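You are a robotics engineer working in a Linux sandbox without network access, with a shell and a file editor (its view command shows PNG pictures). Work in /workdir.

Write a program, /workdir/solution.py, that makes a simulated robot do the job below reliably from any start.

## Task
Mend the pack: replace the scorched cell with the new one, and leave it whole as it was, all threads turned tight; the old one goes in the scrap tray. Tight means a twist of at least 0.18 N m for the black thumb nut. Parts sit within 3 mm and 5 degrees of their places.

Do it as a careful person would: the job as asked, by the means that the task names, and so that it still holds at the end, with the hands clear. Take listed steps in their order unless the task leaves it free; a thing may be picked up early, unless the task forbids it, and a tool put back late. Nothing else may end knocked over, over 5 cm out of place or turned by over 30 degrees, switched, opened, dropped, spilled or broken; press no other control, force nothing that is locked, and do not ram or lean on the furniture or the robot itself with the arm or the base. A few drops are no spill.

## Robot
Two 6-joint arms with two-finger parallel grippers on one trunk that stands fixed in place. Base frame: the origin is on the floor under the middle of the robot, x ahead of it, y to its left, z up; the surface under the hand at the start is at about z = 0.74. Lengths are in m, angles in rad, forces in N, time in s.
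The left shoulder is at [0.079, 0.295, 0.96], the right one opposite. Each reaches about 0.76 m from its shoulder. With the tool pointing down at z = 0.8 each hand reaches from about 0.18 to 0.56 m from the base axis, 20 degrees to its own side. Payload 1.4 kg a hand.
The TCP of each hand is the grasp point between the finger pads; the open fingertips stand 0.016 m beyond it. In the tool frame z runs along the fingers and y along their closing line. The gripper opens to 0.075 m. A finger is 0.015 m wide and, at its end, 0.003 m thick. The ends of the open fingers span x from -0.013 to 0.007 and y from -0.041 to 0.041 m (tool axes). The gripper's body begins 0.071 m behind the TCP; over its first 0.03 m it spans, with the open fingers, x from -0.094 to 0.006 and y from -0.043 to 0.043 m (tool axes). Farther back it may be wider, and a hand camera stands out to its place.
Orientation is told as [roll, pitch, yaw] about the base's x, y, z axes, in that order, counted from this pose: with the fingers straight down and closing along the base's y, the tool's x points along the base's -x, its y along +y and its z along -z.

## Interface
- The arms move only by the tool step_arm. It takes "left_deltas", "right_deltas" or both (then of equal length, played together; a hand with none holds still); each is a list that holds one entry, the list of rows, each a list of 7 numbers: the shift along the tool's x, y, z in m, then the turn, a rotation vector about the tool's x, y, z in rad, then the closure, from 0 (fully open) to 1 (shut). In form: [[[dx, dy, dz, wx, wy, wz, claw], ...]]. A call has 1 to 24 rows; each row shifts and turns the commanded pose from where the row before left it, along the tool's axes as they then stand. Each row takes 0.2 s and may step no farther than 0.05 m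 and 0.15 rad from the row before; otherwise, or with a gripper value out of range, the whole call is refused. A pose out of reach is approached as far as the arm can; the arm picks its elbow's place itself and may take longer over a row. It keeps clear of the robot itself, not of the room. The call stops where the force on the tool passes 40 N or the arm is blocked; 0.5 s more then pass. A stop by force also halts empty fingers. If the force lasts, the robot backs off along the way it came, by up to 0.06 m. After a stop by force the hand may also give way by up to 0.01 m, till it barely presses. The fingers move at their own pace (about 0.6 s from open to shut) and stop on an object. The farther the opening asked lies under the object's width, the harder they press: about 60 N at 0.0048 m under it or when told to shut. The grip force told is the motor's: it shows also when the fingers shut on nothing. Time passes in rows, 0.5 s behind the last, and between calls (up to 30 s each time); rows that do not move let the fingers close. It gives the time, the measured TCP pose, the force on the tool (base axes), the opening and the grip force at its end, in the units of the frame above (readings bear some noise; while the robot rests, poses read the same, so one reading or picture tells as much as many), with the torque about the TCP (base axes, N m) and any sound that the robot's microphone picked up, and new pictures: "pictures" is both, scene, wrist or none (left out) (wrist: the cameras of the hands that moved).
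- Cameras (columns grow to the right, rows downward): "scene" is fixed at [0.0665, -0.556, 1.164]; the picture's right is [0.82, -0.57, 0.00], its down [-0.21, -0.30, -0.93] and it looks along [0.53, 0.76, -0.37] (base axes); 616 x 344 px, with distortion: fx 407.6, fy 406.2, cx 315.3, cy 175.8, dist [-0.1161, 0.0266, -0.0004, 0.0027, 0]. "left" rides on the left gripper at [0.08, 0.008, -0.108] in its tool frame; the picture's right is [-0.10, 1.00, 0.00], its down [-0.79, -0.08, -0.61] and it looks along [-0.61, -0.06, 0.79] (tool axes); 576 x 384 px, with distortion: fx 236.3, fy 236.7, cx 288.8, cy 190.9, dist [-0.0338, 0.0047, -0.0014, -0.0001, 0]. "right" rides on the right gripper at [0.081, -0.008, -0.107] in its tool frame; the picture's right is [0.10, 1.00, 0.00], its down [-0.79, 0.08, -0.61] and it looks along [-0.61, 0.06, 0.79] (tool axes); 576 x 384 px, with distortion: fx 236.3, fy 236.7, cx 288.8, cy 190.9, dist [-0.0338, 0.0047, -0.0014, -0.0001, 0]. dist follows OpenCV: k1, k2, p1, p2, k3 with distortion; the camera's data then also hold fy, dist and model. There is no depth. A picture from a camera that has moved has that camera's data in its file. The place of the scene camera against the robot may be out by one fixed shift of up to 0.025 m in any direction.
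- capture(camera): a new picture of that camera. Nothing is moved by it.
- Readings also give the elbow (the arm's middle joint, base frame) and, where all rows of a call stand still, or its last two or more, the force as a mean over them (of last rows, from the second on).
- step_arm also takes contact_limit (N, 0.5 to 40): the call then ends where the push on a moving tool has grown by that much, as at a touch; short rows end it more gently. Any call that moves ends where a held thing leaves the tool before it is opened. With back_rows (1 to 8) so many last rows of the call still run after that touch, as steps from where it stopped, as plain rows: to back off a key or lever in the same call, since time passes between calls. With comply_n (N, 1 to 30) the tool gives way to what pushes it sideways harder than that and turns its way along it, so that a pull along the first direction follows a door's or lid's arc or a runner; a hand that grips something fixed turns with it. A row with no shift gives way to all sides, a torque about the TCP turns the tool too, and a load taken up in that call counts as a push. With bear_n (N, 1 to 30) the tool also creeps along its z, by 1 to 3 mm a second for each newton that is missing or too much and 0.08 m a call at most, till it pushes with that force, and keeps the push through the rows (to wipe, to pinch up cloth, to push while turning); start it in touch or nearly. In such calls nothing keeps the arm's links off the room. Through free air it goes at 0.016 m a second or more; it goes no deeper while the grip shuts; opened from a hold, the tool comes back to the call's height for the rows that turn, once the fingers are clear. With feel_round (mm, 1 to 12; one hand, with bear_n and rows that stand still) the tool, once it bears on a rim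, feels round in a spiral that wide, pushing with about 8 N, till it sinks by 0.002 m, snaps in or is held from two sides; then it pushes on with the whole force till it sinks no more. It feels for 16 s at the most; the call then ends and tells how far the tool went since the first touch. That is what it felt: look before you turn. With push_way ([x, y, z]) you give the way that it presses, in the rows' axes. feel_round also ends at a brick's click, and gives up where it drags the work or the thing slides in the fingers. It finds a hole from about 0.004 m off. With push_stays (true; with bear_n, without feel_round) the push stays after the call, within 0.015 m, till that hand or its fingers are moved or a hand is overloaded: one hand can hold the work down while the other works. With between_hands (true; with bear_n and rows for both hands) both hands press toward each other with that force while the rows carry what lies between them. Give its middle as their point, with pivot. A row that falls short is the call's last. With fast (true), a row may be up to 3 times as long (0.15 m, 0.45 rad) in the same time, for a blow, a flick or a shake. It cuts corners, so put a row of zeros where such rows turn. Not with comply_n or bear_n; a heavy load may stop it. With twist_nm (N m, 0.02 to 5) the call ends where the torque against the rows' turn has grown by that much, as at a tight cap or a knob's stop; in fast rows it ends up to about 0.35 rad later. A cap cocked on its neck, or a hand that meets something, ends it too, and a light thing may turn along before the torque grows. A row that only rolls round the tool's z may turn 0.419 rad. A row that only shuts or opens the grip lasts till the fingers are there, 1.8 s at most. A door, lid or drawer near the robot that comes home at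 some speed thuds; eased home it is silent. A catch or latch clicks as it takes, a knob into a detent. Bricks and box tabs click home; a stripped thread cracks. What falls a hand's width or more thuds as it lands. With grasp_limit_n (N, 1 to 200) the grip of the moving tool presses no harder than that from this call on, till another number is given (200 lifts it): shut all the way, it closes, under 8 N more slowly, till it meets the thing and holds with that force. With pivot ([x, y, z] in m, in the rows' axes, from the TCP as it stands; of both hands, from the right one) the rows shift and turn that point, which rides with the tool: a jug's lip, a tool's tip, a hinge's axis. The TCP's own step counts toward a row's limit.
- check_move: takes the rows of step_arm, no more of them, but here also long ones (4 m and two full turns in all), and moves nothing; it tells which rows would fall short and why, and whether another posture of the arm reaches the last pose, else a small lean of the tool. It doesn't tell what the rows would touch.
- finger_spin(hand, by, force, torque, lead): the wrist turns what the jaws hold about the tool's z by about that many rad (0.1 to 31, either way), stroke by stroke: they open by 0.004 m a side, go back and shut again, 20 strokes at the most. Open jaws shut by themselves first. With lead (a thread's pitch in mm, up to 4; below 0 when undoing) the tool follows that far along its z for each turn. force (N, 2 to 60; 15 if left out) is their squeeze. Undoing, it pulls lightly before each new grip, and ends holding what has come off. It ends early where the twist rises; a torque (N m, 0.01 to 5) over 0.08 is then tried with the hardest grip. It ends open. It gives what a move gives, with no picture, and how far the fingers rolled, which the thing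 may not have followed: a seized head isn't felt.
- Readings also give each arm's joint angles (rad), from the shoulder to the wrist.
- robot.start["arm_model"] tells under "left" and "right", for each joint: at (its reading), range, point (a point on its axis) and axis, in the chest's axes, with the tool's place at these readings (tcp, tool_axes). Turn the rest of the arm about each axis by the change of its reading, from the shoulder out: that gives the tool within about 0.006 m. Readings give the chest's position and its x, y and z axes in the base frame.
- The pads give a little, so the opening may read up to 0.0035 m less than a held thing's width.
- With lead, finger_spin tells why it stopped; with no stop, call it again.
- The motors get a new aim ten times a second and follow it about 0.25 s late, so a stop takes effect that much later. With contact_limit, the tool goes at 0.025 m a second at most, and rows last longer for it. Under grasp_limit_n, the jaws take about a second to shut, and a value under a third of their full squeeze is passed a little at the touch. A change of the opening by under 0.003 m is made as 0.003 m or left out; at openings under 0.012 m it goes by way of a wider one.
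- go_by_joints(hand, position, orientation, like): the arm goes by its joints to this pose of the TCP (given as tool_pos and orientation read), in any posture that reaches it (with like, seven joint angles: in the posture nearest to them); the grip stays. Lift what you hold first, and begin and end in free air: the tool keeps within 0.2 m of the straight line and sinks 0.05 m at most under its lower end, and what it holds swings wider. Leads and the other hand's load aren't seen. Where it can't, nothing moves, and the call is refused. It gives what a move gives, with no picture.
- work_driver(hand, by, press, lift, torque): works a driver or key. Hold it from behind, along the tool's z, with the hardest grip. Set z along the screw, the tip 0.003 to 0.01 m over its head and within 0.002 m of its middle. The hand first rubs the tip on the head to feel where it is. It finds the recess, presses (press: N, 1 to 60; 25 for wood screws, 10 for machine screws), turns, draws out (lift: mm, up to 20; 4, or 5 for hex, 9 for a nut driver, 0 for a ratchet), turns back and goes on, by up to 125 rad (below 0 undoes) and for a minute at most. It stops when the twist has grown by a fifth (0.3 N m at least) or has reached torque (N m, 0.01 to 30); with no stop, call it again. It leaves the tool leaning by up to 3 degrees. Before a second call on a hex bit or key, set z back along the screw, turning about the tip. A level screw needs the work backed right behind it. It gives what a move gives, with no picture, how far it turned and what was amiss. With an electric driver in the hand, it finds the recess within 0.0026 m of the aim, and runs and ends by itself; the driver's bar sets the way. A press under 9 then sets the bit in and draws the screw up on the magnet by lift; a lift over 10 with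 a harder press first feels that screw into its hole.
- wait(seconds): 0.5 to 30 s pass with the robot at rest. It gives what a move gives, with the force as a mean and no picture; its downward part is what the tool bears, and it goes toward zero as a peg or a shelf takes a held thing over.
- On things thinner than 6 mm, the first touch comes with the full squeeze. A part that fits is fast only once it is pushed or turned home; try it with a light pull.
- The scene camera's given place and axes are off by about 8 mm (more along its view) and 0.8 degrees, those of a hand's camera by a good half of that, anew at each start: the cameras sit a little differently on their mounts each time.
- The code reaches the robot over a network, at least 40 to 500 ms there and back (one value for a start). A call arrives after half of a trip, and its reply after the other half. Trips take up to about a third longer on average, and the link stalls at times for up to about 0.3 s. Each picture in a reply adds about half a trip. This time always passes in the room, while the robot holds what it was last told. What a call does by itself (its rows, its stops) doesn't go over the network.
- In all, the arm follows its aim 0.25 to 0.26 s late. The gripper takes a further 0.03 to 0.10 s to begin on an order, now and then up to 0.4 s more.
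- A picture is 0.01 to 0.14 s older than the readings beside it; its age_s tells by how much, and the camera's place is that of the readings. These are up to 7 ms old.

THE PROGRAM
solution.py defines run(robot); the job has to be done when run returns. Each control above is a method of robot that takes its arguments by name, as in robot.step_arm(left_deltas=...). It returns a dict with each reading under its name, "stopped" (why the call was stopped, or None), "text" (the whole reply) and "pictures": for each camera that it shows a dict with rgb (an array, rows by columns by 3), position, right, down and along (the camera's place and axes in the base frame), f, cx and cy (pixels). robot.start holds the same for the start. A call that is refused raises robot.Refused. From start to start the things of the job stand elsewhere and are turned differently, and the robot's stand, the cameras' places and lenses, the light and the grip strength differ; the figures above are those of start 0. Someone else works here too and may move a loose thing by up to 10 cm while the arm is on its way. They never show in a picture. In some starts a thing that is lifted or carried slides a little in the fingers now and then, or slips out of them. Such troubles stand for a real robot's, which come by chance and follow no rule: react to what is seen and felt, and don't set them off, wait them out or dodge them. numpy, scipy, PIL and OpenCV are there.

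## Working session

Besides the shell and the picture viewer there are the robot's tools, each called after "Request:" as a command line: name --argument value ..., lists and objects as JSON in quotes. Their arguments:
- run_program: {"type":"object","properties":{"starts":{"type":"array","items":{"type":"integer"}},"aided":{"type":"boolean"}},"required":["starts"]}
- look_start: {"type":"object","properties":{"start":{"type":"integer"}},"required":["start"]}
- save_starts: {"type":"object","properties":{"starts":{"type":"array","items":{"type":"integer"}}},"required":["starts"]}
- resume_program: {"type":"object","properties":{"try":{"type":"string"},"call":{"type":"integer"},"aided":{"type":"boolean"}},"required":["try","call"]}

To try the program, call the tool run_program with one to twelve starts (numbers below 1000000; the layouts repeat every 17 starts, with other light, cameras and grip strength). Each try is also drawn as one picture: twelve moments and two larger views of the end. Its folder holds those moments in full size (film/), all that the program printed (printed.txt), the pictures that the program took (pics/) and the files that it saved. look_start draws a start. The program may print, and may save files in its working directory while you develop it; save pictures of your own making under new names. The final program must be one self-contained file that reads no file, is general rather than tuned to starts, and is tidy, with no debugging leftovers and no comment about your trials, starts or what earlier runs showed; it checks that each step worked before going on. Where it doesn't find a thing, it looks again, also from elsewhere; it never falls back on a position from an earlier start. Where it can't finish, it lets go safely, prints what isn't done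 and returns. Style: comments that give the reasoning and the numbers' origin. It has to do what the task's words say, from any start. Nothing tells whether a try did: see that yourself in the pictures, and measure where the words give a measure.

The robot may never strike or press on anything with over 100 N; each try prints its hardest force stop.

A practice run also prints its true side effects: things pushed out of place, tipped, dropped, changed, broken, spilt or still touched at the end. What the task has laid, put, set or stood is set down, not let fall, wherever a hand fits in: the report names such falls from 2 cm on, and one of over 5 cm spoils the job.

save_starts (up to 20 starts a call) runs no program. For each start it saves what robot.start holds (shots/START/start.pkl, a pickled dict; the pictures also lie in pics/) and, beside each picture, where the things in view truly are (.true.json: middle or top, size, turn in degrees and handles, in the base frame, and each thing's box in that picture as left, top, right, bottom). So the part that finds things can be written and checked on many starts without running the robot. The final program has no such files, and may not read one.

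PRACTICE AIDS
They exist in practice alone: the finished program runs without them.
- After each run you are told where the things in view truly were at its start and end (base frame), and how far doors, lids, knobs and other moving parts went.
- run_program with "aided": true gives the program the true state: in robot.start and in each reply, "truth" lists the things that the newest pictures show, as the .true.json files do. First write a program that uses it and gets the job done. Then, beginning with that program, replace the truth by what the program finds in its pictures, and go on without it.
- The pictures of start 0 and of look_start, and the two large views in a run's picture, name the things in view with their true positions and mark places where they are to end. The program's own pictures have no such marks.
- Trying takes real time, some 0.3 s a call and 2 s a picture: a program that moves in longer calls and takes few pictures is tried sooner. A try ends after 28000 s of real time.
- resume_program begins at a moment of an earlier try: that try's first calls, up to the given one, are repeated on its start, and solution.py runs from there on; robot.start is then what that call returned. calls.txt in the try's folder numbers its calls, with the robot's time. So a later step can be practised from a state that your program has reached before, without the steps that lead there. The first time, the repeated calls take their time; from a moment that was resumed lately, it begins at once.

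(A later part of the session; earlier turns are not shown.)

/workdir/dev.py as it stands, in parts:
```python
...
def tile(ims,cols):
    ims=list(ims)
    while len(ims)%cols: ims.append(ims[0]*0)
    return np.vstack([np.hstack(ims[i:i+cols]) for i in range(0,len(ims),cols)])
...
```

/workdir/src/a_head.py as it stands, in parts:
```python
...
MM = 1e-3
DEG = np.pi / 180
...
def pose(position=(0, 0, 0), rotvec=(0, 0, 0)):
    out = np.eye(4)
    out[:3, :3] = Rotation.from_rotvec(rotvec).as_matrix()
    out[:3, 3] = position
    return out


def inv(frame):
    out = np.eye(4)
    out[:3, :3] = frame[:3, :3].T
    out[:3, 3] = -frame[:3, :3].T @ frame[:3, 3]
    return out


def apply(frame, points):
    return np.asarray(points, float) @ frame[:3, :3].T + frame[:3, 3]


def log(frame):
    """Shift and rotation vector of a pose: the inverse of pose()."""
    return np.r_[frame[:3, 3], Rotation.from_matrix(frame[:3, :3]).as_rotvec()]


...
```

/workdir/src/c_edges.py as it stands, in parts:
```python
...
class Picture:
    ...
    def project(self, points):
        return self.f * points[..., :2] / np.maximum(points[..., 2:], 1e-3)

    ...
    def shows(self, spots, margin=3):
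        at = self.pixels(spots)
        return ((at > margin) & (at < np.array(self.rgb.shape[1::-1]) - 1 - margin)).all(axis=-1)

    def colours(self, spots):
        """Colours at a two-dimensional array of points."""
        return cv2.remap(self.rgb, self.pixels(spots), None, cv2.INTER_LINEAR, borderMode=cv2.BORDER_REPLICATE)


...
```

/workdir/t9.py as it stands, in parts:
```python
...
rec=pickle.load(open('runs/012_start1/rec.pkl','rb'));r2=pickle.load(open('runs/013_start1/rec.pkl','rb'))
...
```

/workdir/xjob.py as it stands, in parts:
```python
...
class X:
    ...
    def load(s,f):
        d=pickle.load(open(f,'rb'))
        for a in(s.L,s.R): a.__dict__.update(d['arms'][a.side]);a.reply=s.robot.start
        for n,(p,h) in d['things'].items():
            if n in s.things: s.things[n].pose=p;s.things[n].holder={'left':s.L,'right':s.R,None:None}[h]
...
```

```bash
cd /workdir && cat xjob.py m.py dev.py mk.sh
```

```text
import pickle, os
np.set_printoptions(precision=2,suppress=True,linewidth=220)
U=np.array([MM]*3+[DEG]*3)
def note(*a):
    with open('note.txt','a') as f: print(*a,file=f)
def truth(r,names):
    return [(t['name'][-9:],t['centre'],t['yaw'],t['tilt']) for t in r.get('truth',[]) if any(n in t['name'] for n in names)]
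def st(a,tag=''):
    r=a.reply;e=log(inv(a.aim)@a.read);R=a.aim[:3,:3]
    note(tag,'t',r.get('clock'),'tcp',a.tool[:3,3]*1e3,'lag',R@e[:3]*1e3,R@e[3:]/DEG,'F',r[a.side+'_force'],'T',r[a.side+'_torque'],'w',a.width,r[a.side+'_gripper_force'],r['stopped'] or '',[l for l in r['text'].split('\n') if not l.startswith(('left_','right_','chest','clock','left joints','right joints'))])
class X:
    def __init__(s,robot,resume=None):
        s.robot=robot;now=robot.start
        if resume is not None: robot.start=pickle.load(open('/workdir/shots/%d/start.pkl'%resume,'rb'))
        s.L=Arm(robot,'left');s.R=Arm(robot,'right');robot.start=now
        b=([t for t in robot.start.get('truth',[]) if 'base' in t['name']]+[dict(centre=[0,0,0],yaw=0)])[0]
        for a in(s.L,s.R):
            a.bench=pose(b['centre'][:2]+[0.74],(0,0,(b['yaw']+90)*DEG))
            if resume is not None: a.take(now);a.aim=a.read;a.claw=1-a.width/OPEN
        s.things={'bench':Thing(BENCH+FIXTURE+BASE,pose()),'cover':Thing(COVER,pose((0,0,.071)))}
        for k,y in enumerate((-60,-30,0,30,60)): s.things['c%d'%k]=Thing(BAD_CELL if y==-30 else GOOD_CELL,pose((0,y*MM,.012)))
        for k in(-1,1): s.things['n%d'%k]=Thing(NUT,pose((0,k*STUD_Y,.096)))
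        s.things['strip']=Thing(STRIP,pose((0,0,.077)));s.things['new']=Thing(GOOD_CELL,pose((-.04,.166,0)))
    def look(s,a,free={},tag=''):
        pic=a.picture();view,H=a.view();C=H@a.doubt@H.T+spread(0.15,0.03)
        fixed=[(t.solids,t.pose) for n,t in s.things.items() if n not in free and t.holder is None]
        fr=[(s.things[n].solids,inv(a.mount)@s.things[n].pose if s.things[n].holder else s.things[n].pose,sp,s.things[n].holder is not None) for n,sp in free.items()]
        f=Fit(pic,view,C,fixed,fr,a.hand(FINGER_MASKS))
        if f.quality[0]>0.4: a.learn(H,C,f.shift[:6],f.spread[:6,:6])
        for n,p in zip(free,f.poses): s.things[n].pose=a.mount@p if s.things[n].holder else p
        note('look',tag,f.quality,f.count,'shift',adjoint(a.mount)@f.shift[:6]/U,[(n,log(a.tool@s.things[n].pose if s.things[n].holder else s.things[n].pose)/U) for n in free])
        return f
    def begin(s):
        L,R=s.L,s.R
        R.play(R.rows_to(pose((0.22,-0.3,1.0))@DOWN,.04,.14))
        L.play(L.rows_to(pose((0.28,0.25,0.99))@DOWN,.04,.14)+L.rows_to(tool_pose((0.25,0.25,0.86),0,-15*DEG),.04,.14))
        note(L.find_fingers(L.picture()))
        for p,y,t in (((-.14,0,.2),0,5),((-.06,0.02,.19),-20,20),((-.02,0.08,.17),-80,20),((-.02,0.06,.17),10,35)):
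            L.move(tool_pose(p,y*DEG,t*DEG));s.look(L)
    def save(s,name):
        s.L.play(s.L.pause())
        d={'arms':{a.side:{k:v for k,v in a.__dict__.items() if k not in('robot','reply')} for a in(s.L,s.R)},'things':{n:(t.pose,t.holder and t.holder.side) for n,t in s.things.items()}}
        pickle.dump(d,open(name+'.pkl','wb'));note('SAVED',name,'clock',s.L.reply['clock'])
    def load(s,f):
        d=pickle.load(open(f,'rb'))
        for a in(s.L,s.R): a.__dict__.update(d['arms'][a.side]);a.reply=s.robot.start
        for n,(p,h) in d['things'].items():
            if n in s.things: s.things[n].pose=p;s.things[n].holder={'left':s.L,'right':s.R,None:None}[h]
    def take(s,a,n,force):
        a.play(a.pause(1,0),grasp_limit_n=force);t=s.things[n];t.pose=inv(a.tool)@t.pose;t.holder=a;st(a,'take '+n)
    def drop(s,a,n,opening):
        t=s.things[n];t.pose=a.tool@t.pose;t.holder=None;a.play(a.pause(1,opening));st(a,'drop '+n)
    def unscrew(s,k,tilt):
        L=s.L;y=k*STUD_Y;nm='n%d'%k;n=s.things[nm];L.trim=np.zeros(3)
        at=lambda z,yaw:tool_pose((0,y,z+.0135),yaw,tilt,GRIP)
        ok=[a for a in range(-120,100,5) if L.ease([at(.118,a*DEG)])>0.1];note(ok[0],ok[-1])
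        y0,y1=max(ok[0]+5,-115)*DEG,min(ok[-1]-5,80)*DEG
        L.move(at(.118,(y0+y1)/2));s.look(L);L.move(at(.118,(y0+3*y1)/4),at(.118,y1));s.look(L);L.move(*[at(.118,yy) for yy in np.linspace(y1,y0,5)]);s.look(L);L.play(L.pause(1,.044))
        L.move(at(.096,y0));s.look(L,{nm:spread((.3,.3,1),(.3,.3,0))})
        left=6.25*2*np.pi;z=.096;first=True
        for i in range(25):
            span=(y1-y0) if left<=0 else left-(np.ceil(left/(y1-y0)-1e-6)-1)*(y1-y0)
            L.settle(at(z,y0),GRIP,1.0*MM,3);st(L,'grip')
            ys=np.linspace(y0,y0+span,int(np.ceil(span/.14))+1)
            L.play(L.pause(4,0)+L.rows(*[at(z+(yy-y0)/2/np.pi*MM,yy) for yy in ys[1:]],turn_pace=.4)[:19]+L.pause(1),grasp_limit_n=40 if first else 15) if len(ys)<20 else L.play(L.pause(4,0)+L.rows(*[at(z+(yy-y0)/2/np.pi*MM,yy) for yy in ys[1::2].tolist()+[ys[-1]]],turn_pace=.4)+L.pause(1),grasp_limit_n=40 if first else 15,fast=True)
            first=False;left-=span;z=min(z+span/2/np.pi*MM,.102);st(L,'turned %.2f'%(left/2/np.pi))
            if left<1e-3:
                s.look(L,{nm:spread((1,1,1),(1,1,0))})
                L.play(L.rows(at(z+.011,ys[-1]),pace=.004));st(L,'lifted')
                s.look(L,{nm:spread((1,1,4),(1,1,0))});note(truth(L.reply,['nut','base']))
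                if n.pose[2,3]>.1055 and L.reply['truth'] and [t for t in L.reply['truth'] if 'base' in t['name']][0]['centre'][2]<.7985:
                    n.pose=inv(L.tool)@n.pose;n.holder=L
                    L.move(at(.12,ys[-1]));return
                L.move(at(z,ys[-1]))
            back=np.linspace(ys[-1],y0,int(np.ceil(span/.3))+1)[1:]
            L.play(L.pause(2,.044)+L.rows(*[at(z,yy) for yy in back],turn_pace=.4),fast=True)
            if left<4*np.pi: s.look(L,{nm:spread((.3,.3,1),(.3,.3,0))})
    def lower(s,a,n,goal,point,top=.012):
        t=s.things[n];g=lambda z:pose((0,0,z))@goal@inv(t.pose);p=apply(t.pose,point)
        for z in (top,top/2,.002):
            a.move(g(z),pace=.01);a.settle(g(z),p,np.array([1,1,1.2])*MM,3)
        a.move(g(-.0005));st(a,'down')
    def settle(s,a,goal,points,within,tries=6):
        for i in range(tries+1):
            miss=apply(goal,points)-apply(a.tool,points);m=np.linalg.norm(miss/within,axis=1).max()
            note('     ',i,miss.ravel()*1e3,log(inv(a.tool)@goal)[3:]/DEG,a.reply[a.side+'_force'])
            if m<1 or i==tries: break
            a.aim=a.aim@exp(-.7*log(inv(a.tool)@goal));a.move(goal)
    def pick(s,n,point,yaw,tilt,opening,force,hover,sp=spread((1,1,.2),(.2,.2,1))):
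        L=s.L;t=s.things[n];at=lambda h:tool_pose(apply(t.pose,point)+(0,0,h),yaw,tilt,GRIP)
        L.move(at(hover));L.play(L.pause(1,opening));s.look(L,{n:spread((3,3,.2),(.2,.2,2))})
        L.move(at(0),pace=.015);s.look(L,{n:sp});s.settle(L,at(0),[GRIP],np.array([.8,.8,1])*MM);s.look(L,{n:sp})
        s.take(L,n,force);L.move(at0(L,hover),pace=.01);s.look(L,{n:spread(1,1.5)})
    def insert(s,n,goal,touch,keys,offset=(0,0,0)):
        L=s.L;t=s.things[n];g=lambda z:pose(np.array(offset)+(0,0,z))@goal@inv(t.pose)
        L.move(g(touch+.012),pace=.01);s.look(L,{n:spread(.5,.5)})
        for z in (touch+.006,touch+.002):
            L.move(g(z),pace=.003);s.settle(L,g(z),apply(t.pose,keys),np.array([.6,.6,1.5])*MM)
        for z in np.r_[np.arange(touch-.001,0,-.003)[:4],0,-.003,-.006]:
            L.play(L.rows(g(z),pace=.003 ),pictures='wrist');st(L,'ins %.1f'%(z*1e3));d=(apply(L.tool@t.pose,keys)-apply(goal,keys))*1e3;note('    keys',d.ravel(),truth(L.reply,['new','strip','cover','base'])if z==-.006 else '')
            if d[:,2].min()-z*1e3>6: break
        s.look(L,{n:spread(1,1.5)})
def at0(L,h): return pose((0,0,h))@L.tool
GRIP=np.array([1,0,10])*MM
def run(robot):
    s=X(robot);del s.things['new'],s.things['strip'];s.begin();L=s.L;y=STUD_Y;tilt=25*DEG;nm='n1';t=s.things[nm]
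    s.unscrew(1,tilt);L.aim=L.aim@exp(.7*log(inv(L.aim)@L.read));L.trim=np.zeros(3)
    s.look(L,{nm:spread(.5,1)})
    G0=L.tool@t.pose;yaw=np.arctan2(G0[1,0],G0[0,0])
    g=lambda dx,dy,z:pose((dx*MM,y+dy*MM,z),(0,0,yaw))@inv(t.pose)
    def where(tag):
        P=L.tool@t.pose;note(tag,(P[:3,3]-(0,y,0))*1e3,log(P)[3:5]/DEG,L.reply['left_force'],truth(L.reply,['base']))
    for dx,dy in ((1.2,0),(0,2),(-2,0),(0,-3),(0,0)):
        L.move(g(dx,dy,.108),pace=.004);s.settle(L,g(dx,dy,.108),[t.pose[:3,3]],np.array([.5,.5,1.5])*MM,4);where('over %g %g'%(dx,dy))
        for z in (.104,.101,.098):
            L.play(L.rows(g(dx,dy,z),pace=.002));where('  z%g'%z)
        s.look(L,{nm:spread(.3,1)});where('  seen')
    y1,y0=yaw-np.arctan2(t.pose[1,0],t.pose[0,0])*0,0
    T=L.tool;y1=np.arctan2(-T[0,1],T[1,1]);y0=y1-np.pi;at=lambda z,yaw:tool_pose((0,y,z+.0135),yaw,tilt,GRIP);z=.102
    for i in range(14):
        ys=np.linspace(y1,y0,13)
        push=.003 if i<1 else 0.001
        if i==0: r=L.play(L.rows(*[pose((0,y,.099),(0,0,yaw+yy-y1))@inv(t.pose) for yy in ys[1:]],turn_pace=.4)+L.pause(1),fast=True)
        else: r=L.play(L.pause(4,0)+L.rows(*[at(z-push+(yy-y1)/2/np.pi*MM,yy) for yy in ys[1:]],turn_pace=.4)+L.pause(1),grasp_limit_n=15,fast=True) if i<10 else (L.play(L.pause(5,0),grasp_limit_n=35) or L.play(L.rows(*[at(z,yy) for yy in ys[1:]],turn_pace=.14),twist_nm=.3))
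        st(L,'turned %d'%i);z=max(z-.0005,.096)
        if r: break
        L.play(L.pause(2,.044)+L.rows(*[at(z,yy) for yy in ys[::-1][1:]],turn_pace=.4),fast=True)
        s.settle(L,at(z,y1),[GRIP],np.array([1,1,1.5])*MM,2)
        if i==0: t.pose=pose((0,y,.1015));t.holder=None
        f=s.look(L,{nm:spread((.5,.5,1),(1,1,0))});note(truth(L.reply,['nut']))
        if f.quality[1]<.3: return
    L.play(L.pause(3));st(L,'rest')
    L.play(L.pause(1,.044));L.move(at0(L,.03));s.look(L,{nm:spread((.5,.5,1),(1,1,0))});note(truth(L.reply,['nut','base']))
import sys,json,pickle,glob,time
for f in ('a_head','b_model','c_edges'): exec(open(f'/workdir/src/{f}.py').read())
np.set_printoptions(precision=3,suppress=True,linewidth=200)
def load(f):
    j=json.load(open(f.replace('.png','.json'))); j={k:(np.array(v) if isinstance(v,list) else v) for k,v in j.items()}
    j['rgb']=cv2.imread(f)[:,:,::-1].copy(); return Picture(j)
def show(pic,ol,sc=2,crop=None,gam=0.7):
    im=cv2.resize(pic.data['rgb'][:,:,::-1],None,fx=sc,fy=sc,interpolation=cv2.INTER_CUBIC)
    im=(255*(im/255.)**gam).astype(np.uint8)
    if len(ol.spots):
        ol.search(3); off,s=ol.matches()
        for u,o,q in zip(pic.pixels(ol.spots),off,s):
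            u=(u+0.5)*sc-0.5
            cv2.circle(im,tuple(np.round(u*16).astype(int).tolist()),16,(0,255,0) if q>0.2 and abs(o)<0.7 else (0,165,255) if q>0.2 else (0,0,255),-1,cv2.LINE_AA,4)
    if crop: im=im[crop[1]*sc:crop[3]*sc,crop[0]*sc:crop[2]*sc]
    return im
def tile(ims,cols):
    ims=list(ims)
    while len(ims)%cols: ims.append(ims[0]*0)
    return np.vstack([np.hstack(ims[i:i+cols]) for i in range(0,len(ims),cols)])
def fitcam(pic,world,cam,hand=(),sp=0.008,sr=2.5*DEG):
    # world: list of (solids, pose in base); returns the camera pose
    S=np.diag([sp]*3+[sr]*3)**2; T=inv(cam); x=np.zeros(6)
    mk=lambda sp=3.0: Outline(pic,[(s,exp(x)@T@p,0) for s,p in world]+[(s,p,None) for s,p in hand],sp)
    ol=mk(6); x=sweep(ol,ol.slopes(),S)
    for reach in (5,3,2,2):
        ol=mk(); ol.search(reach); off,s=ol.matches(); J=ol.slopes(); d=np.zeros(6)
        for k in range(6):
            w=np.clip(s*3-0.3,0,1)/(1+((off-J@d)/(0.25*reach))**2)**2
            H=(J.T*w)@J+np.linalg.inv(S); d=np.linalg.solve(H,(J.T*w)@off-np.linalg.solve(S,x))
        x=log(exp(d)@exp(x))
    r=off-J@d; ok=(s>0.2)&(abs(r)<1)
    return inv(exp(x)@T),mk(),ok.mean(),np.sqrt(np.mean(r[ok]**2)),np.linalg.inv(H)
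DOWN=np.diag([-1.,1,-1])
def toolpose(r,h):
    T=np.eye(4);T[:3,:3]=Rotation.from_euler('xyz',r[h+'_orientation']).as_matrix()@DOWN;T[:3,3]=r[h+'_tool_pos'];return T
def ideal(pic,uv):
    d=pic.data;K=np.array([[d['f'],0,d['cx']],[0,d['fy'],d['cy']],[0,0,1]])
    return cv2.undistortPoints(np.array(uv,float).reshape(-1,1,2),K,np.array(d['dist'],float))[:,0]*d['f']
PROFILE=((16,-5.3,2.8,-0.2),(-11,-29,7.6,0.5),(-30,-51,15.5,3.0),(-49,-84,23.2,1.0),(-62,-92,23.2,1.0))
def finger(side,colour,grow=0):
    return [Solid([(x,side*y,z+grow) for z,far,outer,inner in pair for x,y in ((7+grow,inner-grow),(7+grow,outer+grow),(far,inner-grow),(far,inner+2+grow))],colour) for pair in zip(PROFILE,PROFILE[1:])]
FINGERS={s:finger(s,(52,52,52)) for s in(-1,1)};MASKS={s:finger(s,UNKNOWN,0.8) for s in(-1,1)}
PALM=[box((-94,12),(-62,62),(-100,-61),UNKNOWN)]
SKY=[box((-5000,5000),(-5000,5000),(1000,1010),BLUE,False)]
def handmask(M,w): return [(MASKS[s],inv(M)@pose((0,s*w/2,0)),None) for s in(-1,1)]+[(PALM,inv(M),None)]
def fitmount(r,side):
    pic=Picture(r['pictures'][side]);M=inv(toolpose(r,side))@pic.read;w=r[side+'_grip_width']/2
    S=np.diag([0.003,0.003,0.006]+[0.3*DEG]*3)**2
    mk=lambda x:Outline(pic,[(FINGERS[s],exp(x)@inv(M)@pose((0,s*w,0)),0) for s in(-1,1)]+[(PALM,exp(x)@inv(M),None),(SKY,np.eye(4),None)])
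    ol=mk(np.zeros(6));x=sweep(ol,ol.slopes(),S)
    for reach in (5,3,2,2):
        ol=mk(x); ol.search(reach); off,s=ol.matches(); J=ol.slopes(); d=np.zeros(6)
        for k in range(6):
            w_=np.clip(s*3-0.3,0,1)/(1+((off-J@d)/(0.35*reach))**2)**2
            H=(J.T*w_)@J+np.linalg.inv(S); d=np.linalg.solve(H,(J.T*w_)@off-np.linalg.solve(S,x))
        x=log(exp(d)@exp(x))
    return M@inv(exp(x))
cat src/a_head.py src/b_model.py src/c_edges.py src/d_arm.py xjob.py m.py > solution.py; python3 -c "import solution"
```

```bash
cd /workdir && ls shots shots/0 shots/0/pics && cat shots/5/pics/*left.true.json | head -c 3500; python3 - <<'E'
import pickle
s=pickle.load(open('shots/0/start.pkl','rb'))
for k,v in s.items():
    if k in('pictures',): print(k,{c:[a for a in d] for c,d in v.items()})
    elif k=='text': pass
    else: print(k,v)
E
```

```text
shots:
0
1
10
1000
1001
11
12
123456
13
14
15
16
17
18
2
22
24
3
33
4
41
5
5003
56
6
7
77777
8
9

shots/0:
pics
start.pkl

shots/0/pics:
000_left.json
000_left.png
000_left.true.json
000_right.json
000_right.png
000_right.true.json
000_scene.json
000_scene.png
000_scene.true.json
{"time_s": 0.0, "things": [{"name": "green cell", "centre": [0.54, 0.26, 0.784], "size": [0.026, 0.026, 0.065], "yaw": -90.0, "tilt": 0, "foot_top_z": [0.752, 0.817], "box": [299, 200, 312, 207]}, {"name": "green cell", "centre": [0.54, 0.23, 0.784], "size": [0.026, 0.026, 0.065], "yaw": -90.0, "tilt": 0, "foot_top_z": [0.752, 0.817], "box": [285, 200, 297, 207]}, {"name": "green cell", "centre": [0.54, 0.2, 0.784], "size": [0.026, 0.026, 0.065], "yaw": -90.0, "tilt": 0, "foot_top_z": [0.752, 0.817], "box": [269, 201, 283, 208]}, {"name": "new cell", "centre": [0.635, 0.29, 0.753], "size": [0.026, 0.026, 0.065], "yaw": -89.0, "tilt": 90,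 "foot_top_z": [0.737, 0.768]}, {"name": "green cell", "centre": [0.54, 0.14, 0.784], "size": [0.026, 0.026, 0.065], "yaw": -90.0, "tilt": 0, "foot_top_z": [0.752, 0.817], "box": [240, 203, 254, 210]}, {"name": "pack cover", "centre": [0.54, 0.2, 0.824], "size": [0.204, 0.048, 0.025], "yaw": -90.0, "tilt": 0, "foot_top_z": [0.811, 0.836], "box": [230, 205, 330, 236]}, {"name": "black thumb nut", "centre": [0.54, 0.287, 0.844], "size": [0.028, 0.028, 0.016], "yaw": -90.0, "tilt": 0, "foot_top_z": [0.836, 0.852], "box": [314, 221, 331, 236]}, {"name": "black thumb nut", "centre": [0.54, 0.113, 0.844], "size": [0.028, 0.028, 0.016], "yaw": -90.0, "tilt": 0, "foot_top_z": [0.836, 0.852], "box": [230, 226, 235, 240]}, {"name": "scorched cell", "centre": [0.54, 0.17, 0.784], "size": [0.026, 0.026, 0.065], "yaw": -90.0, "tilt": 0, "foot_top_z": [0.752, 0.817], "box": [254, 202, 268, 209]}, {"name": "scrap", "top": [0.54, -0.07, 0.744], "size": [0.144, 0.104], "yaw": -90.0}, {"name": "five-cell pack base", "centre": [0.54, 0.2, 0.797], "size": [0.196, 0.044, 0.097], "yaw": -90.0, "tilt": 0, "foot_top_z": [0.748, 0.845], "box": [230, 186, 325, 211]}, {"name": "scrap tray", "centre": [0.54, -0.07, 0.757], "size": [0.15, 0.11, 0.035], "yaw": -90.0, "tilt": 0, "foot_top_z": [0.74, 0.775], "box": [108, 180, 192, 228]}]}stopped None
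clock 0.0
left_tool_pos [0.3288, 0.2209, 0.9857]
left_orientation [0.004, -0.004, -0.004]
left_force [0.2, 0.2, 0.0]
left_torque [-0.02, -0.01, 0.0]
left_grip_width 0.075
left_gripper_force 0.0
left_joint angles [0.251, 0.19, 0.0, 1.593, 1.356, 1.576, 0.246]
left_elbow [0.128, 0.283, 1.2191]
right_tool_pos [0.2663, -0.0621, 0.986]
right_orientation [0.009, -0.002, 0.005]
right_force [-0.3, -0.1, 0.6]
right_torque [-0.01, 0.01, 0.01]
right_grip_width 0.075
right_gripper_force 0.1
right_joint angles [0.759, 0.276, 0.0, 1.485, 1.374, 1.566, 0.754]
right_elbow [0.1271, -0.2372, 1.214]
chest position [0.0001, 0.0001, 0.9601]
chest axes [[1.0, 0.0, 0.0], [0.0, 1.0, 0.0], [0.0, 0.0, 1.0]]
pictures {'scene': ['position', 'right', 'down', 'along', 'f', 'cx', 'cy', 'fy', 'dist', 'model', 'age_s', 'rgb'], 'right': ['position', 'right', 'down', 'along', 'f', 'cx', 'cy', 'fy', 'dist', 'model', 'age_s', 'rgb'], 'left': ['position', 'right', 'down', 'along', 'f', 'cx', 'cy', 'fy', 'dist', 'model', 'age_s', 'rgb']}
arm_model {'left': {'at': [0.2508, 0.19024, 0.00017, 1.59314, 1.35525, 1.57586, 0.24644], 'range': [[-2.58309, 3.01942], [-1.53589, 2.05949], [0.0, 0.0], [0.03491, 3.05433], [-1.53589, 1.53589], [0.03491, 3.10669], [-2.05949, 2.05949]], 'point': [[0.06, 0.3, -0.0409], [0.0794, 0.295, 0.0], [0.0794, 0.295, 0.0], [0.1277, 0.2826, 0.2592], [0.372, 0.22, 0.2662], [0.4104, 0.2102, 0.1923], [0.3723, 0.2202, 0.1569]], 'axis': [[0.0, 0.0, -1.0], [0.2482, 0.9687, 0.0], [0.0, 0.0, 0.0], [0.2482, 0.9687, 0.0], [0.2482, 0.9687, 0.0], [0.9687, -0.2482, 0.003], [-0.0042, -0.0041, 1.0]], 'slides': [False, False, False, False, False, False, False], 'tcp': [0.3289, 0.2209, 0.0257], 'tool_axes': [[-1.0, 0.0043, -0.0041], [0.0043, 1.0, 0.0041], [0.0042, 0.0041, -1.0]]}, 'right': {'at': [0.75869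, 0.27541, 0.0, 1.48615, 1.3727, 1.56626, 0.75381], 'range': [[-2.58309, 3.01942], [-1.53589, 2.05949], [0.0, 0.0], [0.03491, 3.05433], [-1.53589, 1.53589], [0.03491, 3.10669], [-2.05949, 2.05949]], 'point': [[0.06, -0.3, -0.0409], [0.0745, -0.2862, 0.0], [0.0745, -0.2862, 0.0], [0.1266, -0.2368, 0.254], [0.3094, -0.0635, 0.2665], [0.3385, -0.036, 0.1928], [0.3099, -0.0628, 0.1572]], 'axis': [[0.0, 0.0, 1.0], [-0.688, 0.7257, 0.0], [0.0, 0.0, 0.0], [-0.688, 0.7257, 0.0], [-0.688, 0.7257, 0.0], [-0.7257, -0.688, -0.0072], [0.0022, 0.0082, -1.0]], 'slides': [False, False, False, False, False, False, False], 'tcp': [0.2662, -0.062, 0.0261], 'tool_axes': [[-1.0, -0.0049, -0.0022], [-0.005, 1.0, 0.0082], [0.0022, 0.0082, -1.0]]}}
```

View /workdir/start0/pics/000_scene.png

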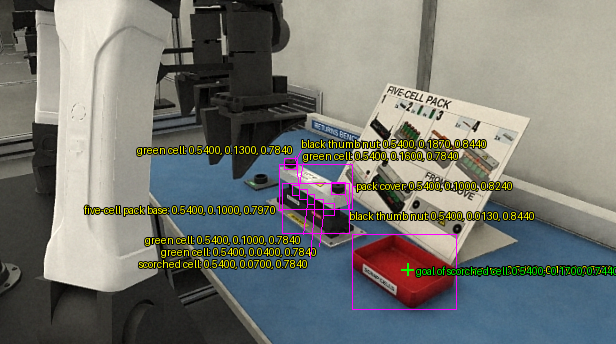

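View /workdir/start0/pics/000_left.png

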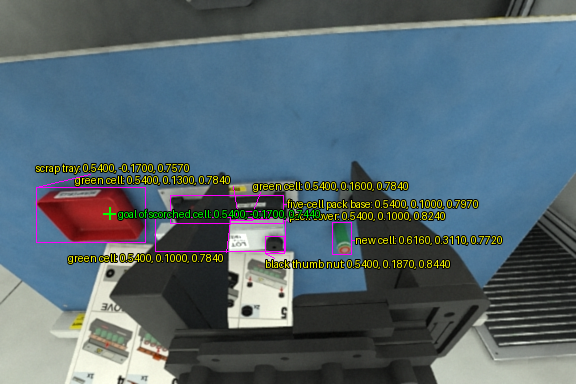

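```bash
cd /workdir && cp -r src src_old && cat t9.py && python3 -c "
import scipy,numpy,cv2,sys;print(scipy.__version__,numpy.__version__,cv2.__version__,sys.version)
import pickle
r=pickle.load(open('runs/012_start1/rec.pkl','rb'));print(len(r),[type(x) for x in r[0]])
r=pickle.load(open('runs/004_start0/log.pkl','rb'));print(len(r),type(r[0]),list(r[0].keys()) if isinstance(r[0],dict) else [type(x) for x in r[0]])
"; ls runs; cat mont.py
```

```text
exec(open('ba.py').read())
def rect(pic,view,x0,x1,y0,y1,z,res=0.5):
    xs=np.arange(x1,x0,-res);ys=np.arange(y1,y0,-res)
    P=np.stack(np.broadcast_arrays(xs[:,None],ys[None],z),-1)*MM
    im=np.clip(pic.colours(pic.project(apply(view,P))),0,255).astype(np.uint8)[:,:,::-1].copy()
    for x in range(int(np.ceil(x0/20))*20,x1,20): cv2.line(im,(0,int((x1-x)/res)),(im.shape[1],int((x1-x)/res)),(0,255,255),1);cv2.putText(im,str(x),(0,int((x1-x)/res)),0,.4,(255,255,255))
    for y in range(int(np.ceil(y0/20))*20,y1,20): cv2.line(im,(int((y1-y)/res),0),(int((y1-y)/res),im.shape[0]),(0,255,255),1);cv2.putText(im,str(y),(int((y1-y)/res),12),0,.4,(255,255,255))
    return im
rec=pickle.load(open('runs/012_start1/rec.pkl','rb'));r2=pickle.load(open('runs/013_start1/rec.pkl','rb'))
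ims=[]
for k,z in((0,0),(2,0),(2,20)):
    d,v,M,w=rec[k];ims.append(rect(Picture(d),v,-80,80,120,300,z,.3))
for k,z in((0,35),(3,35),(3,0)):
    d,v,M,w=rec[k];ims.append(rect(Picture(d),v,-80,80,-360,-180,z,.3))
cv2.imwrite('v/a.png',tile(ims,3))
1.16.1 2.3.5 4.12.0 3.13.15 (main, Aug  5 2026, 12:25:43) [GCC 15.3.0]
8 [<class 'dict'>, <class 'numpy.ndarray'>, <class 'numpy.ndarray'>, <class 'float'>]
2 <class 'dict'> ['stopped', 'text', 'clock', 'left_tool_pos', 'left_orientation', 'left_force', 'left_torque', 'left_grip_width', 'left_gripper_force', 'left_joint angles', 'left_elbow', 'right_tool_pos', 'right_orientation', 'right_force', 'right_torque', 'right_grip_width', 'right_gripper_force', 'right_joint angles', 'right_elbow', 'chest position', 'chest axes', 'truth', 'pictures', 'arm_model']
003_start1
004_start0
004_start1
004_start11
004_start4
005_start1
006_start1
007_start1
008_start1
009_start1
009_start3
010_start1
011_start1
012_start1
013_start1
014_start1
015_start1
016_start1
016_start14
017_start1
017_start14
import cv2,sys,numpy as np
# mont.py out cols scale files...
out,cols,sc=sys.argv[1],int(sys.argv[2]),float(sys.argv[3])
ims=[]
for f in sys.argv[4:]:
    im=cv2.imread(f); im=cv2.resize(im,(int(576*sc),int(384*sc)),interpolation=cv2.INTER_CUBIC if sc>1 else cv2.INTER_AREA)
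    cv2.putText(im,f.split('/')[-1][:-4],(3,14),0,0.5,(0,255,255),1); ims.append(im)
while len(ims)%cols: ims.append(ims[0]*0)
cv2.imwrite(out,np.vstack([np.hstack(ims[i:i+cols]) for i in range(0,len(ims),cols)]))
```

```bash
cd /workdir && python3 mont.py v/s.png 4 0.65 shots/{0,2,4,5,7,8,10,11,13,14,15,16}/pics/000_left.png
```

```text
(no output)
```

View /workdir/v/s.png

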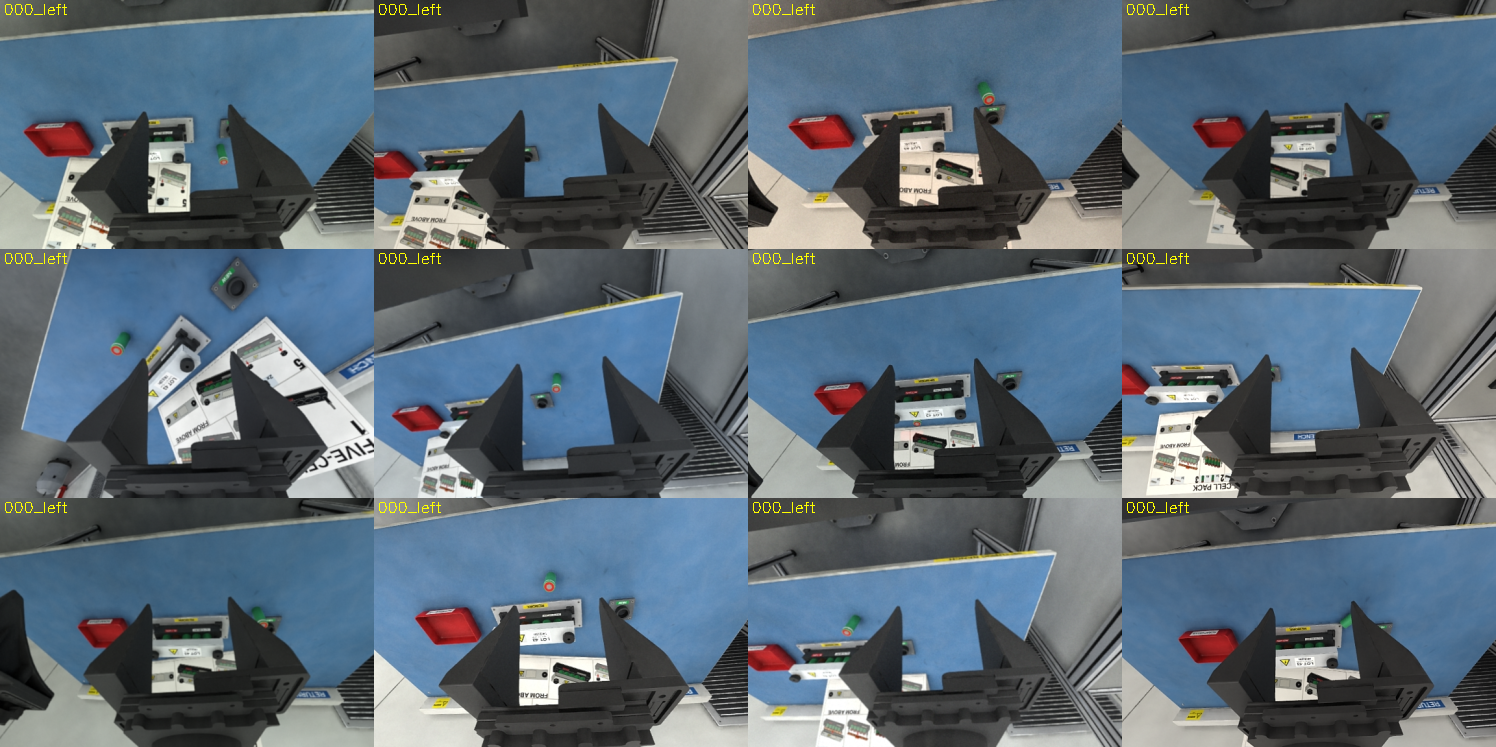

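```bash
cd /workdir && python3 - <<'E'
import pickle,json,glob,numpy as np
for k in list(range(17))+[24,41]:
    s=pickle.load(open(f'shots/{k}/start.pkl','rb'))
    th={}
    for f in glob.glob(f'shots/{k}/pics/*.true.json'):
        for t in json.load(open(f))['things']: th[t['name']]=t
    print(k,s['left_tool_pos'],np.round(s['left_orientation'],1),s['right_tool_pos'],np.round(s['right_orientation'],1),th['five-cell pack base']['centre'],th.get('scrap tray',{}).get('centre'),th.get('new cell',{}).get('centre'),th.get('new cell',{}).get('yaw'),th.get('new cell',{}).get('tilt'))
E
python3 mont.py v/s.png 3 0.9 shots/{7,24}/pics/000_{left,right,scene}.png
```

```text
0 [0.3288, 0.2209, 0.9857] [ 0. -0. -0.] [0.2663, -0.0621, 0.986] [ 0. -0.  0.] [0.54, 0.1, 0.797] [0.54, -0.17, 0.757] [0.616, 0.311, 0.772] -177.0 0
1 [0.2431, 0.4824, 0.9849] [0. 0. 0.] [0.2639, -0.0753, 0.986] [-0. -0.  0.] [0.49, 0.1, 0.797] [0.49, -0.17, 0.757] [0.45, 0.266, 0.772] 69.0 0
2 [0.2446, 0.4797, 0.9848] [0. 0. 0.] [0.2616, -0.0822, 0.9857] [ 0. -0.  0.] [0.54, 0.1, 0.797] [0.54, -0.17, 0.757] [0.629, 0.187, 0.772] -91.0 0
3 [0.2483, 0.1161, 1.0272] [ 0. -0. -0.] [0.2674, -0.0594, 0.9859] [ 0. -0.  0.] [0.54, 0.1, 0.797] [0.54, -0.17, 0.757] [0.599, 0.287, 0.772] 34.0 0
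4 [0.2962, 0.1557, 0.986] [ 0. -0. -0.] [0.2619, -0.0825, 0.9858] [ 0. -0.  0.] [0.49, 0.05, 0.797] [0.49, -0.22, 0.757] [0.395, 0.258, 0.772] -83.0 0
5 [0.304, 0.2512, 1.0201] [-0.  0. -0.] [0.2716, -0.0256, 0.9863] [0. 0. 0.] [0.54, 0.2, 0.797] [0.54, -0.07, 0.757] [0.635, 0.29, 0.753] -89.0 90
6 [0.2425, 0.4818, 0.9852] [0. 0. 0.] [0.2646, -0.0715, 0.9858] [ 0. -0.  0.] [0.49, 0.1, 0.797] [0.49, -0.17, 0.757] [0.468, 0.273, 0.772] 99.0 0
7 [0.2927, 0.1631, 0.9856] [ 0. -0. -0.] [0.2636, -0.0756, 0.9858] [ 0. -0.  0.] [0.453, 0.099, 0.797] [0.643, -0.092, 0.757] [0.368, 0.017, 0.772] -15.0 0
8 [0.244, 0.4806, 1.026] [0. 0. 0.] [0.3152, -0.1136, 0.9863] [ 0. -0.  0.] [0.54, 0.1, 0.797] [0.54, -0.17, 0.757] [0.446, 0.413, 0.772] 25.0 0
9 [0.3394, 0.204, 0.9859] [ 0. -0. -0.] [0.3097, -0.1247, 0.9862] [ 0. -0.  0.] [0.54, 0.1, 0.797] [0.54, -0.17, 0.757] [0.617, 0.264, 0.772] -48.0 0
10 [0.2946, 0.1574, 0.986] [-0. -0. -0.] [0.2629, -0.0742, 0.9859] [-0. -0.  0.] [0.54, 0.1, 0.797] [0.54, -0.17, 0.757] [0.631, 0.05, 0.772] 80.0 0
11 [0.2202, 0.4942, 1.0341] [0. 0. 0.] [0.2704, -0.0367, 0.9863] [0. 0. 0.] [0.49, 0.15, 0.797] [0.49, -0.12, 0.757] [0.567, 0.35, 0.772] -56.0 0
12 [0.2885, 0.2728, 1.0274] [ 0. -0. -0.] [0.2688, -0.0556, 0.9858] [-0. -0.  0.] [0.54, 0.2, 0.797] [0.54, -0.07, 0.757] [0.627, 0.376, 0.772] -65.0 0
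13 [0.2933, 0.1576, 0.9863] [ 0.  0. -0.] [0.2651, -0.0688, 0.9859] [ 0. -0.  0.] [0.54, 0.1, 0.797] [0.54, -0.17, 0.757] [0.481, 0.3, 0.772] -110.0 0
14 [0.3196, 0.2321, 1.0144] [-0. -0. -0.] [0.2648, -0.0698, 0.9858] [-0. -0.  0.] [0.49, 0.15, 0.797] [0.49, -0.12, 0.757] [0.376, 0.204, 0.772] 57.0 0
15 [0.2442, 0.4796, 0.9844] [0. 0. 0.] [0.3147, -0.1153, 0.9859] [-0. -0.  0.] [0.54, 0.1, 0.797] [0.54, -0.17, 0.757] [0.406, 0.227, 0.772] -152.0 0
16 [0.2582, 0.2985, 0.9855] [-0. -0. -0.] [0.2735, 0.0162, 0.9862] [ 0. -0.  0.] [0.49, 0.25, 0.797] [0.49, -0.02, 0.757] [0.421, 0.403, 0.753] 41.0 90
24 [0.2968, 0.1519, 0.986] [-0.  0. -0.] [0.2678, -0.0583, 0.986] [ 0. -0.  0.] [0.453, 0.099, 0.797] [0.643, -0.092, 0.757] [0.368, 0.017, 0.772] -15.0 0
41 [0.3234, 0.2286, 1.0093] [ 0. -0. -0.] [0.2625, -0.0771, 0.9857] [ 0. -0.  0.] [0.453, 0.099, 0.797] [0.643, -0.092, 0.757] [0.368, 0.016, 0.772] -15.0 0
```

View /workdir/v/s.png

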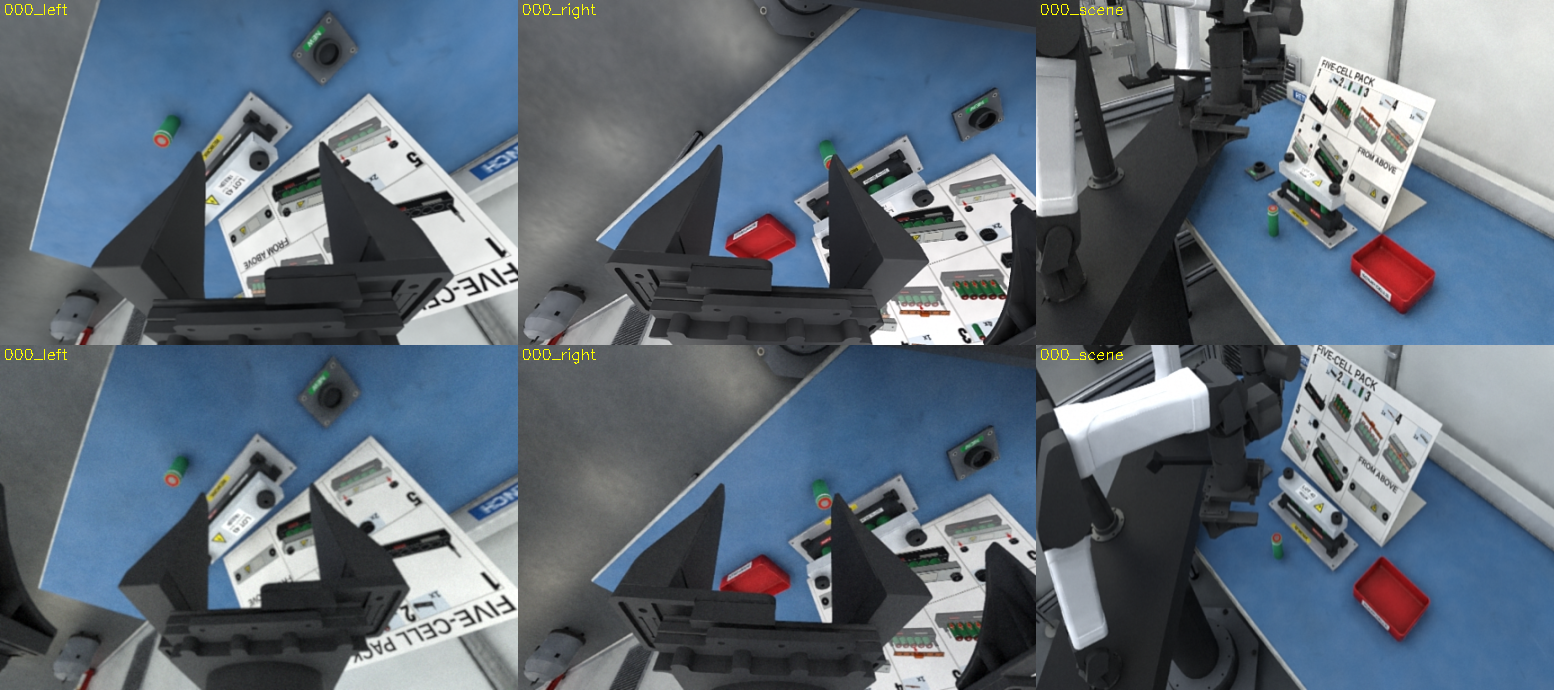

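```bash
cd /workdir && cat > t10.py <<'E'
exec(open('dev.py').read())
def bench_of(k):
    for f in glob.glob(f'shots/{k}/pics/*.true.json'):
        for t in json.load(open(f))['things']:
            if 'base' in t['name']: return pose(t['centre'][:2]+[.74],(0,0,(t['yaw']+90)*DEG))
def rect(pic,view,x0,x1,y0,y1,z,res=0.5):
    xs=np.arange(x1,x0,-res);ys=np.arange(y1,y0,-res)
    P=np.stack(np.broadcast_arrays(xs[:,None],ys[None],z),-1)*MM
    sp=pic.project(apply(view,P))
    im=(np.clip(pic.colours(sp),0,255)*pic.shows(sp,0)[...,None]).astype(np.uint8)[:,:,::-1].copy()
    for x in range(int(np.ceil(x0/100))*100,x1,100): cv2.line(im,(0,int((x1-x)/res)),(im.shape[1],int((x1-x)/res)),(0,255,255),1);cv2.putText(im,str(x),(0,int((x1-x)/res)),0,.4,(255,255,255))
    for y in range(int(np.ceil(y0/100))*100,y1,100): cv2.line(im,(int((y1-y)/res),0),(int((y1-y)/res),im.shape[0]),(0,255,255),1);cv2.putText(im,str(y),(int((y1-y)/res),12),0,.4,(255,255,255))
    return im
ims=[]
for k in (0,1,2,4,5,7,8,10,11,14,16,24):
    p=load(f'shots/{k}/pics/000_scene.png');v=inv(p.read)@bench_of(k)
    im=rect(p,v,-300,400,-450,450,0,2.2);cv2.putText(im,str(k),(20,40),0,1,(0,0,255),2);ims.append(im)
cv2.imwrite('v/a.png',tile(ims,4))
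E
python3 t10.py
```

```text
(no output)
```

View /workdir/v/a.png

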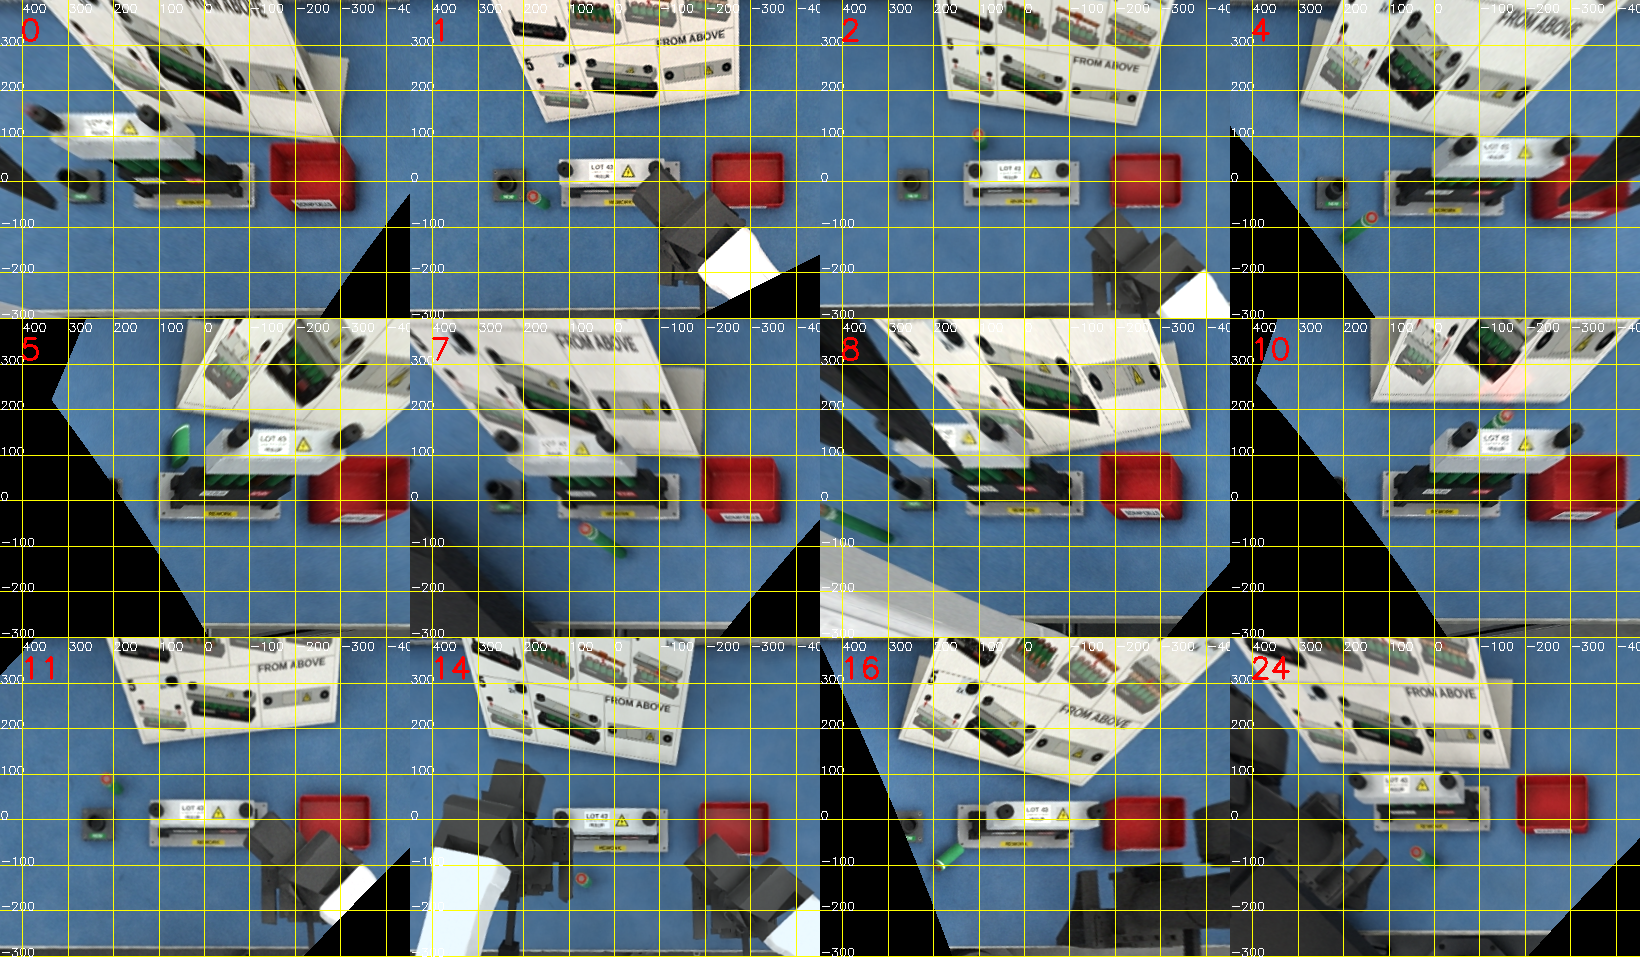

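```bash
cd /workdir && cat > t11.py <<'E'
exec(open('t10.py').read().split('ims=[]')[0])
from scipy.optimize import least_squares
ims=[]
for k in (0,7,2,14):
    p=load(f'shots/{k}/pics/000_scene.png');ims.append(cv2.resize(p.data['rgb'][:,:,::-1],None,fx=1.3,fy=1.3,interpolation=cv2.INTER_CUBIC))
cv2.imwrite('v/a.png',tile(ims,2))
E
python3 t11.py
```

```text
(no output)
```

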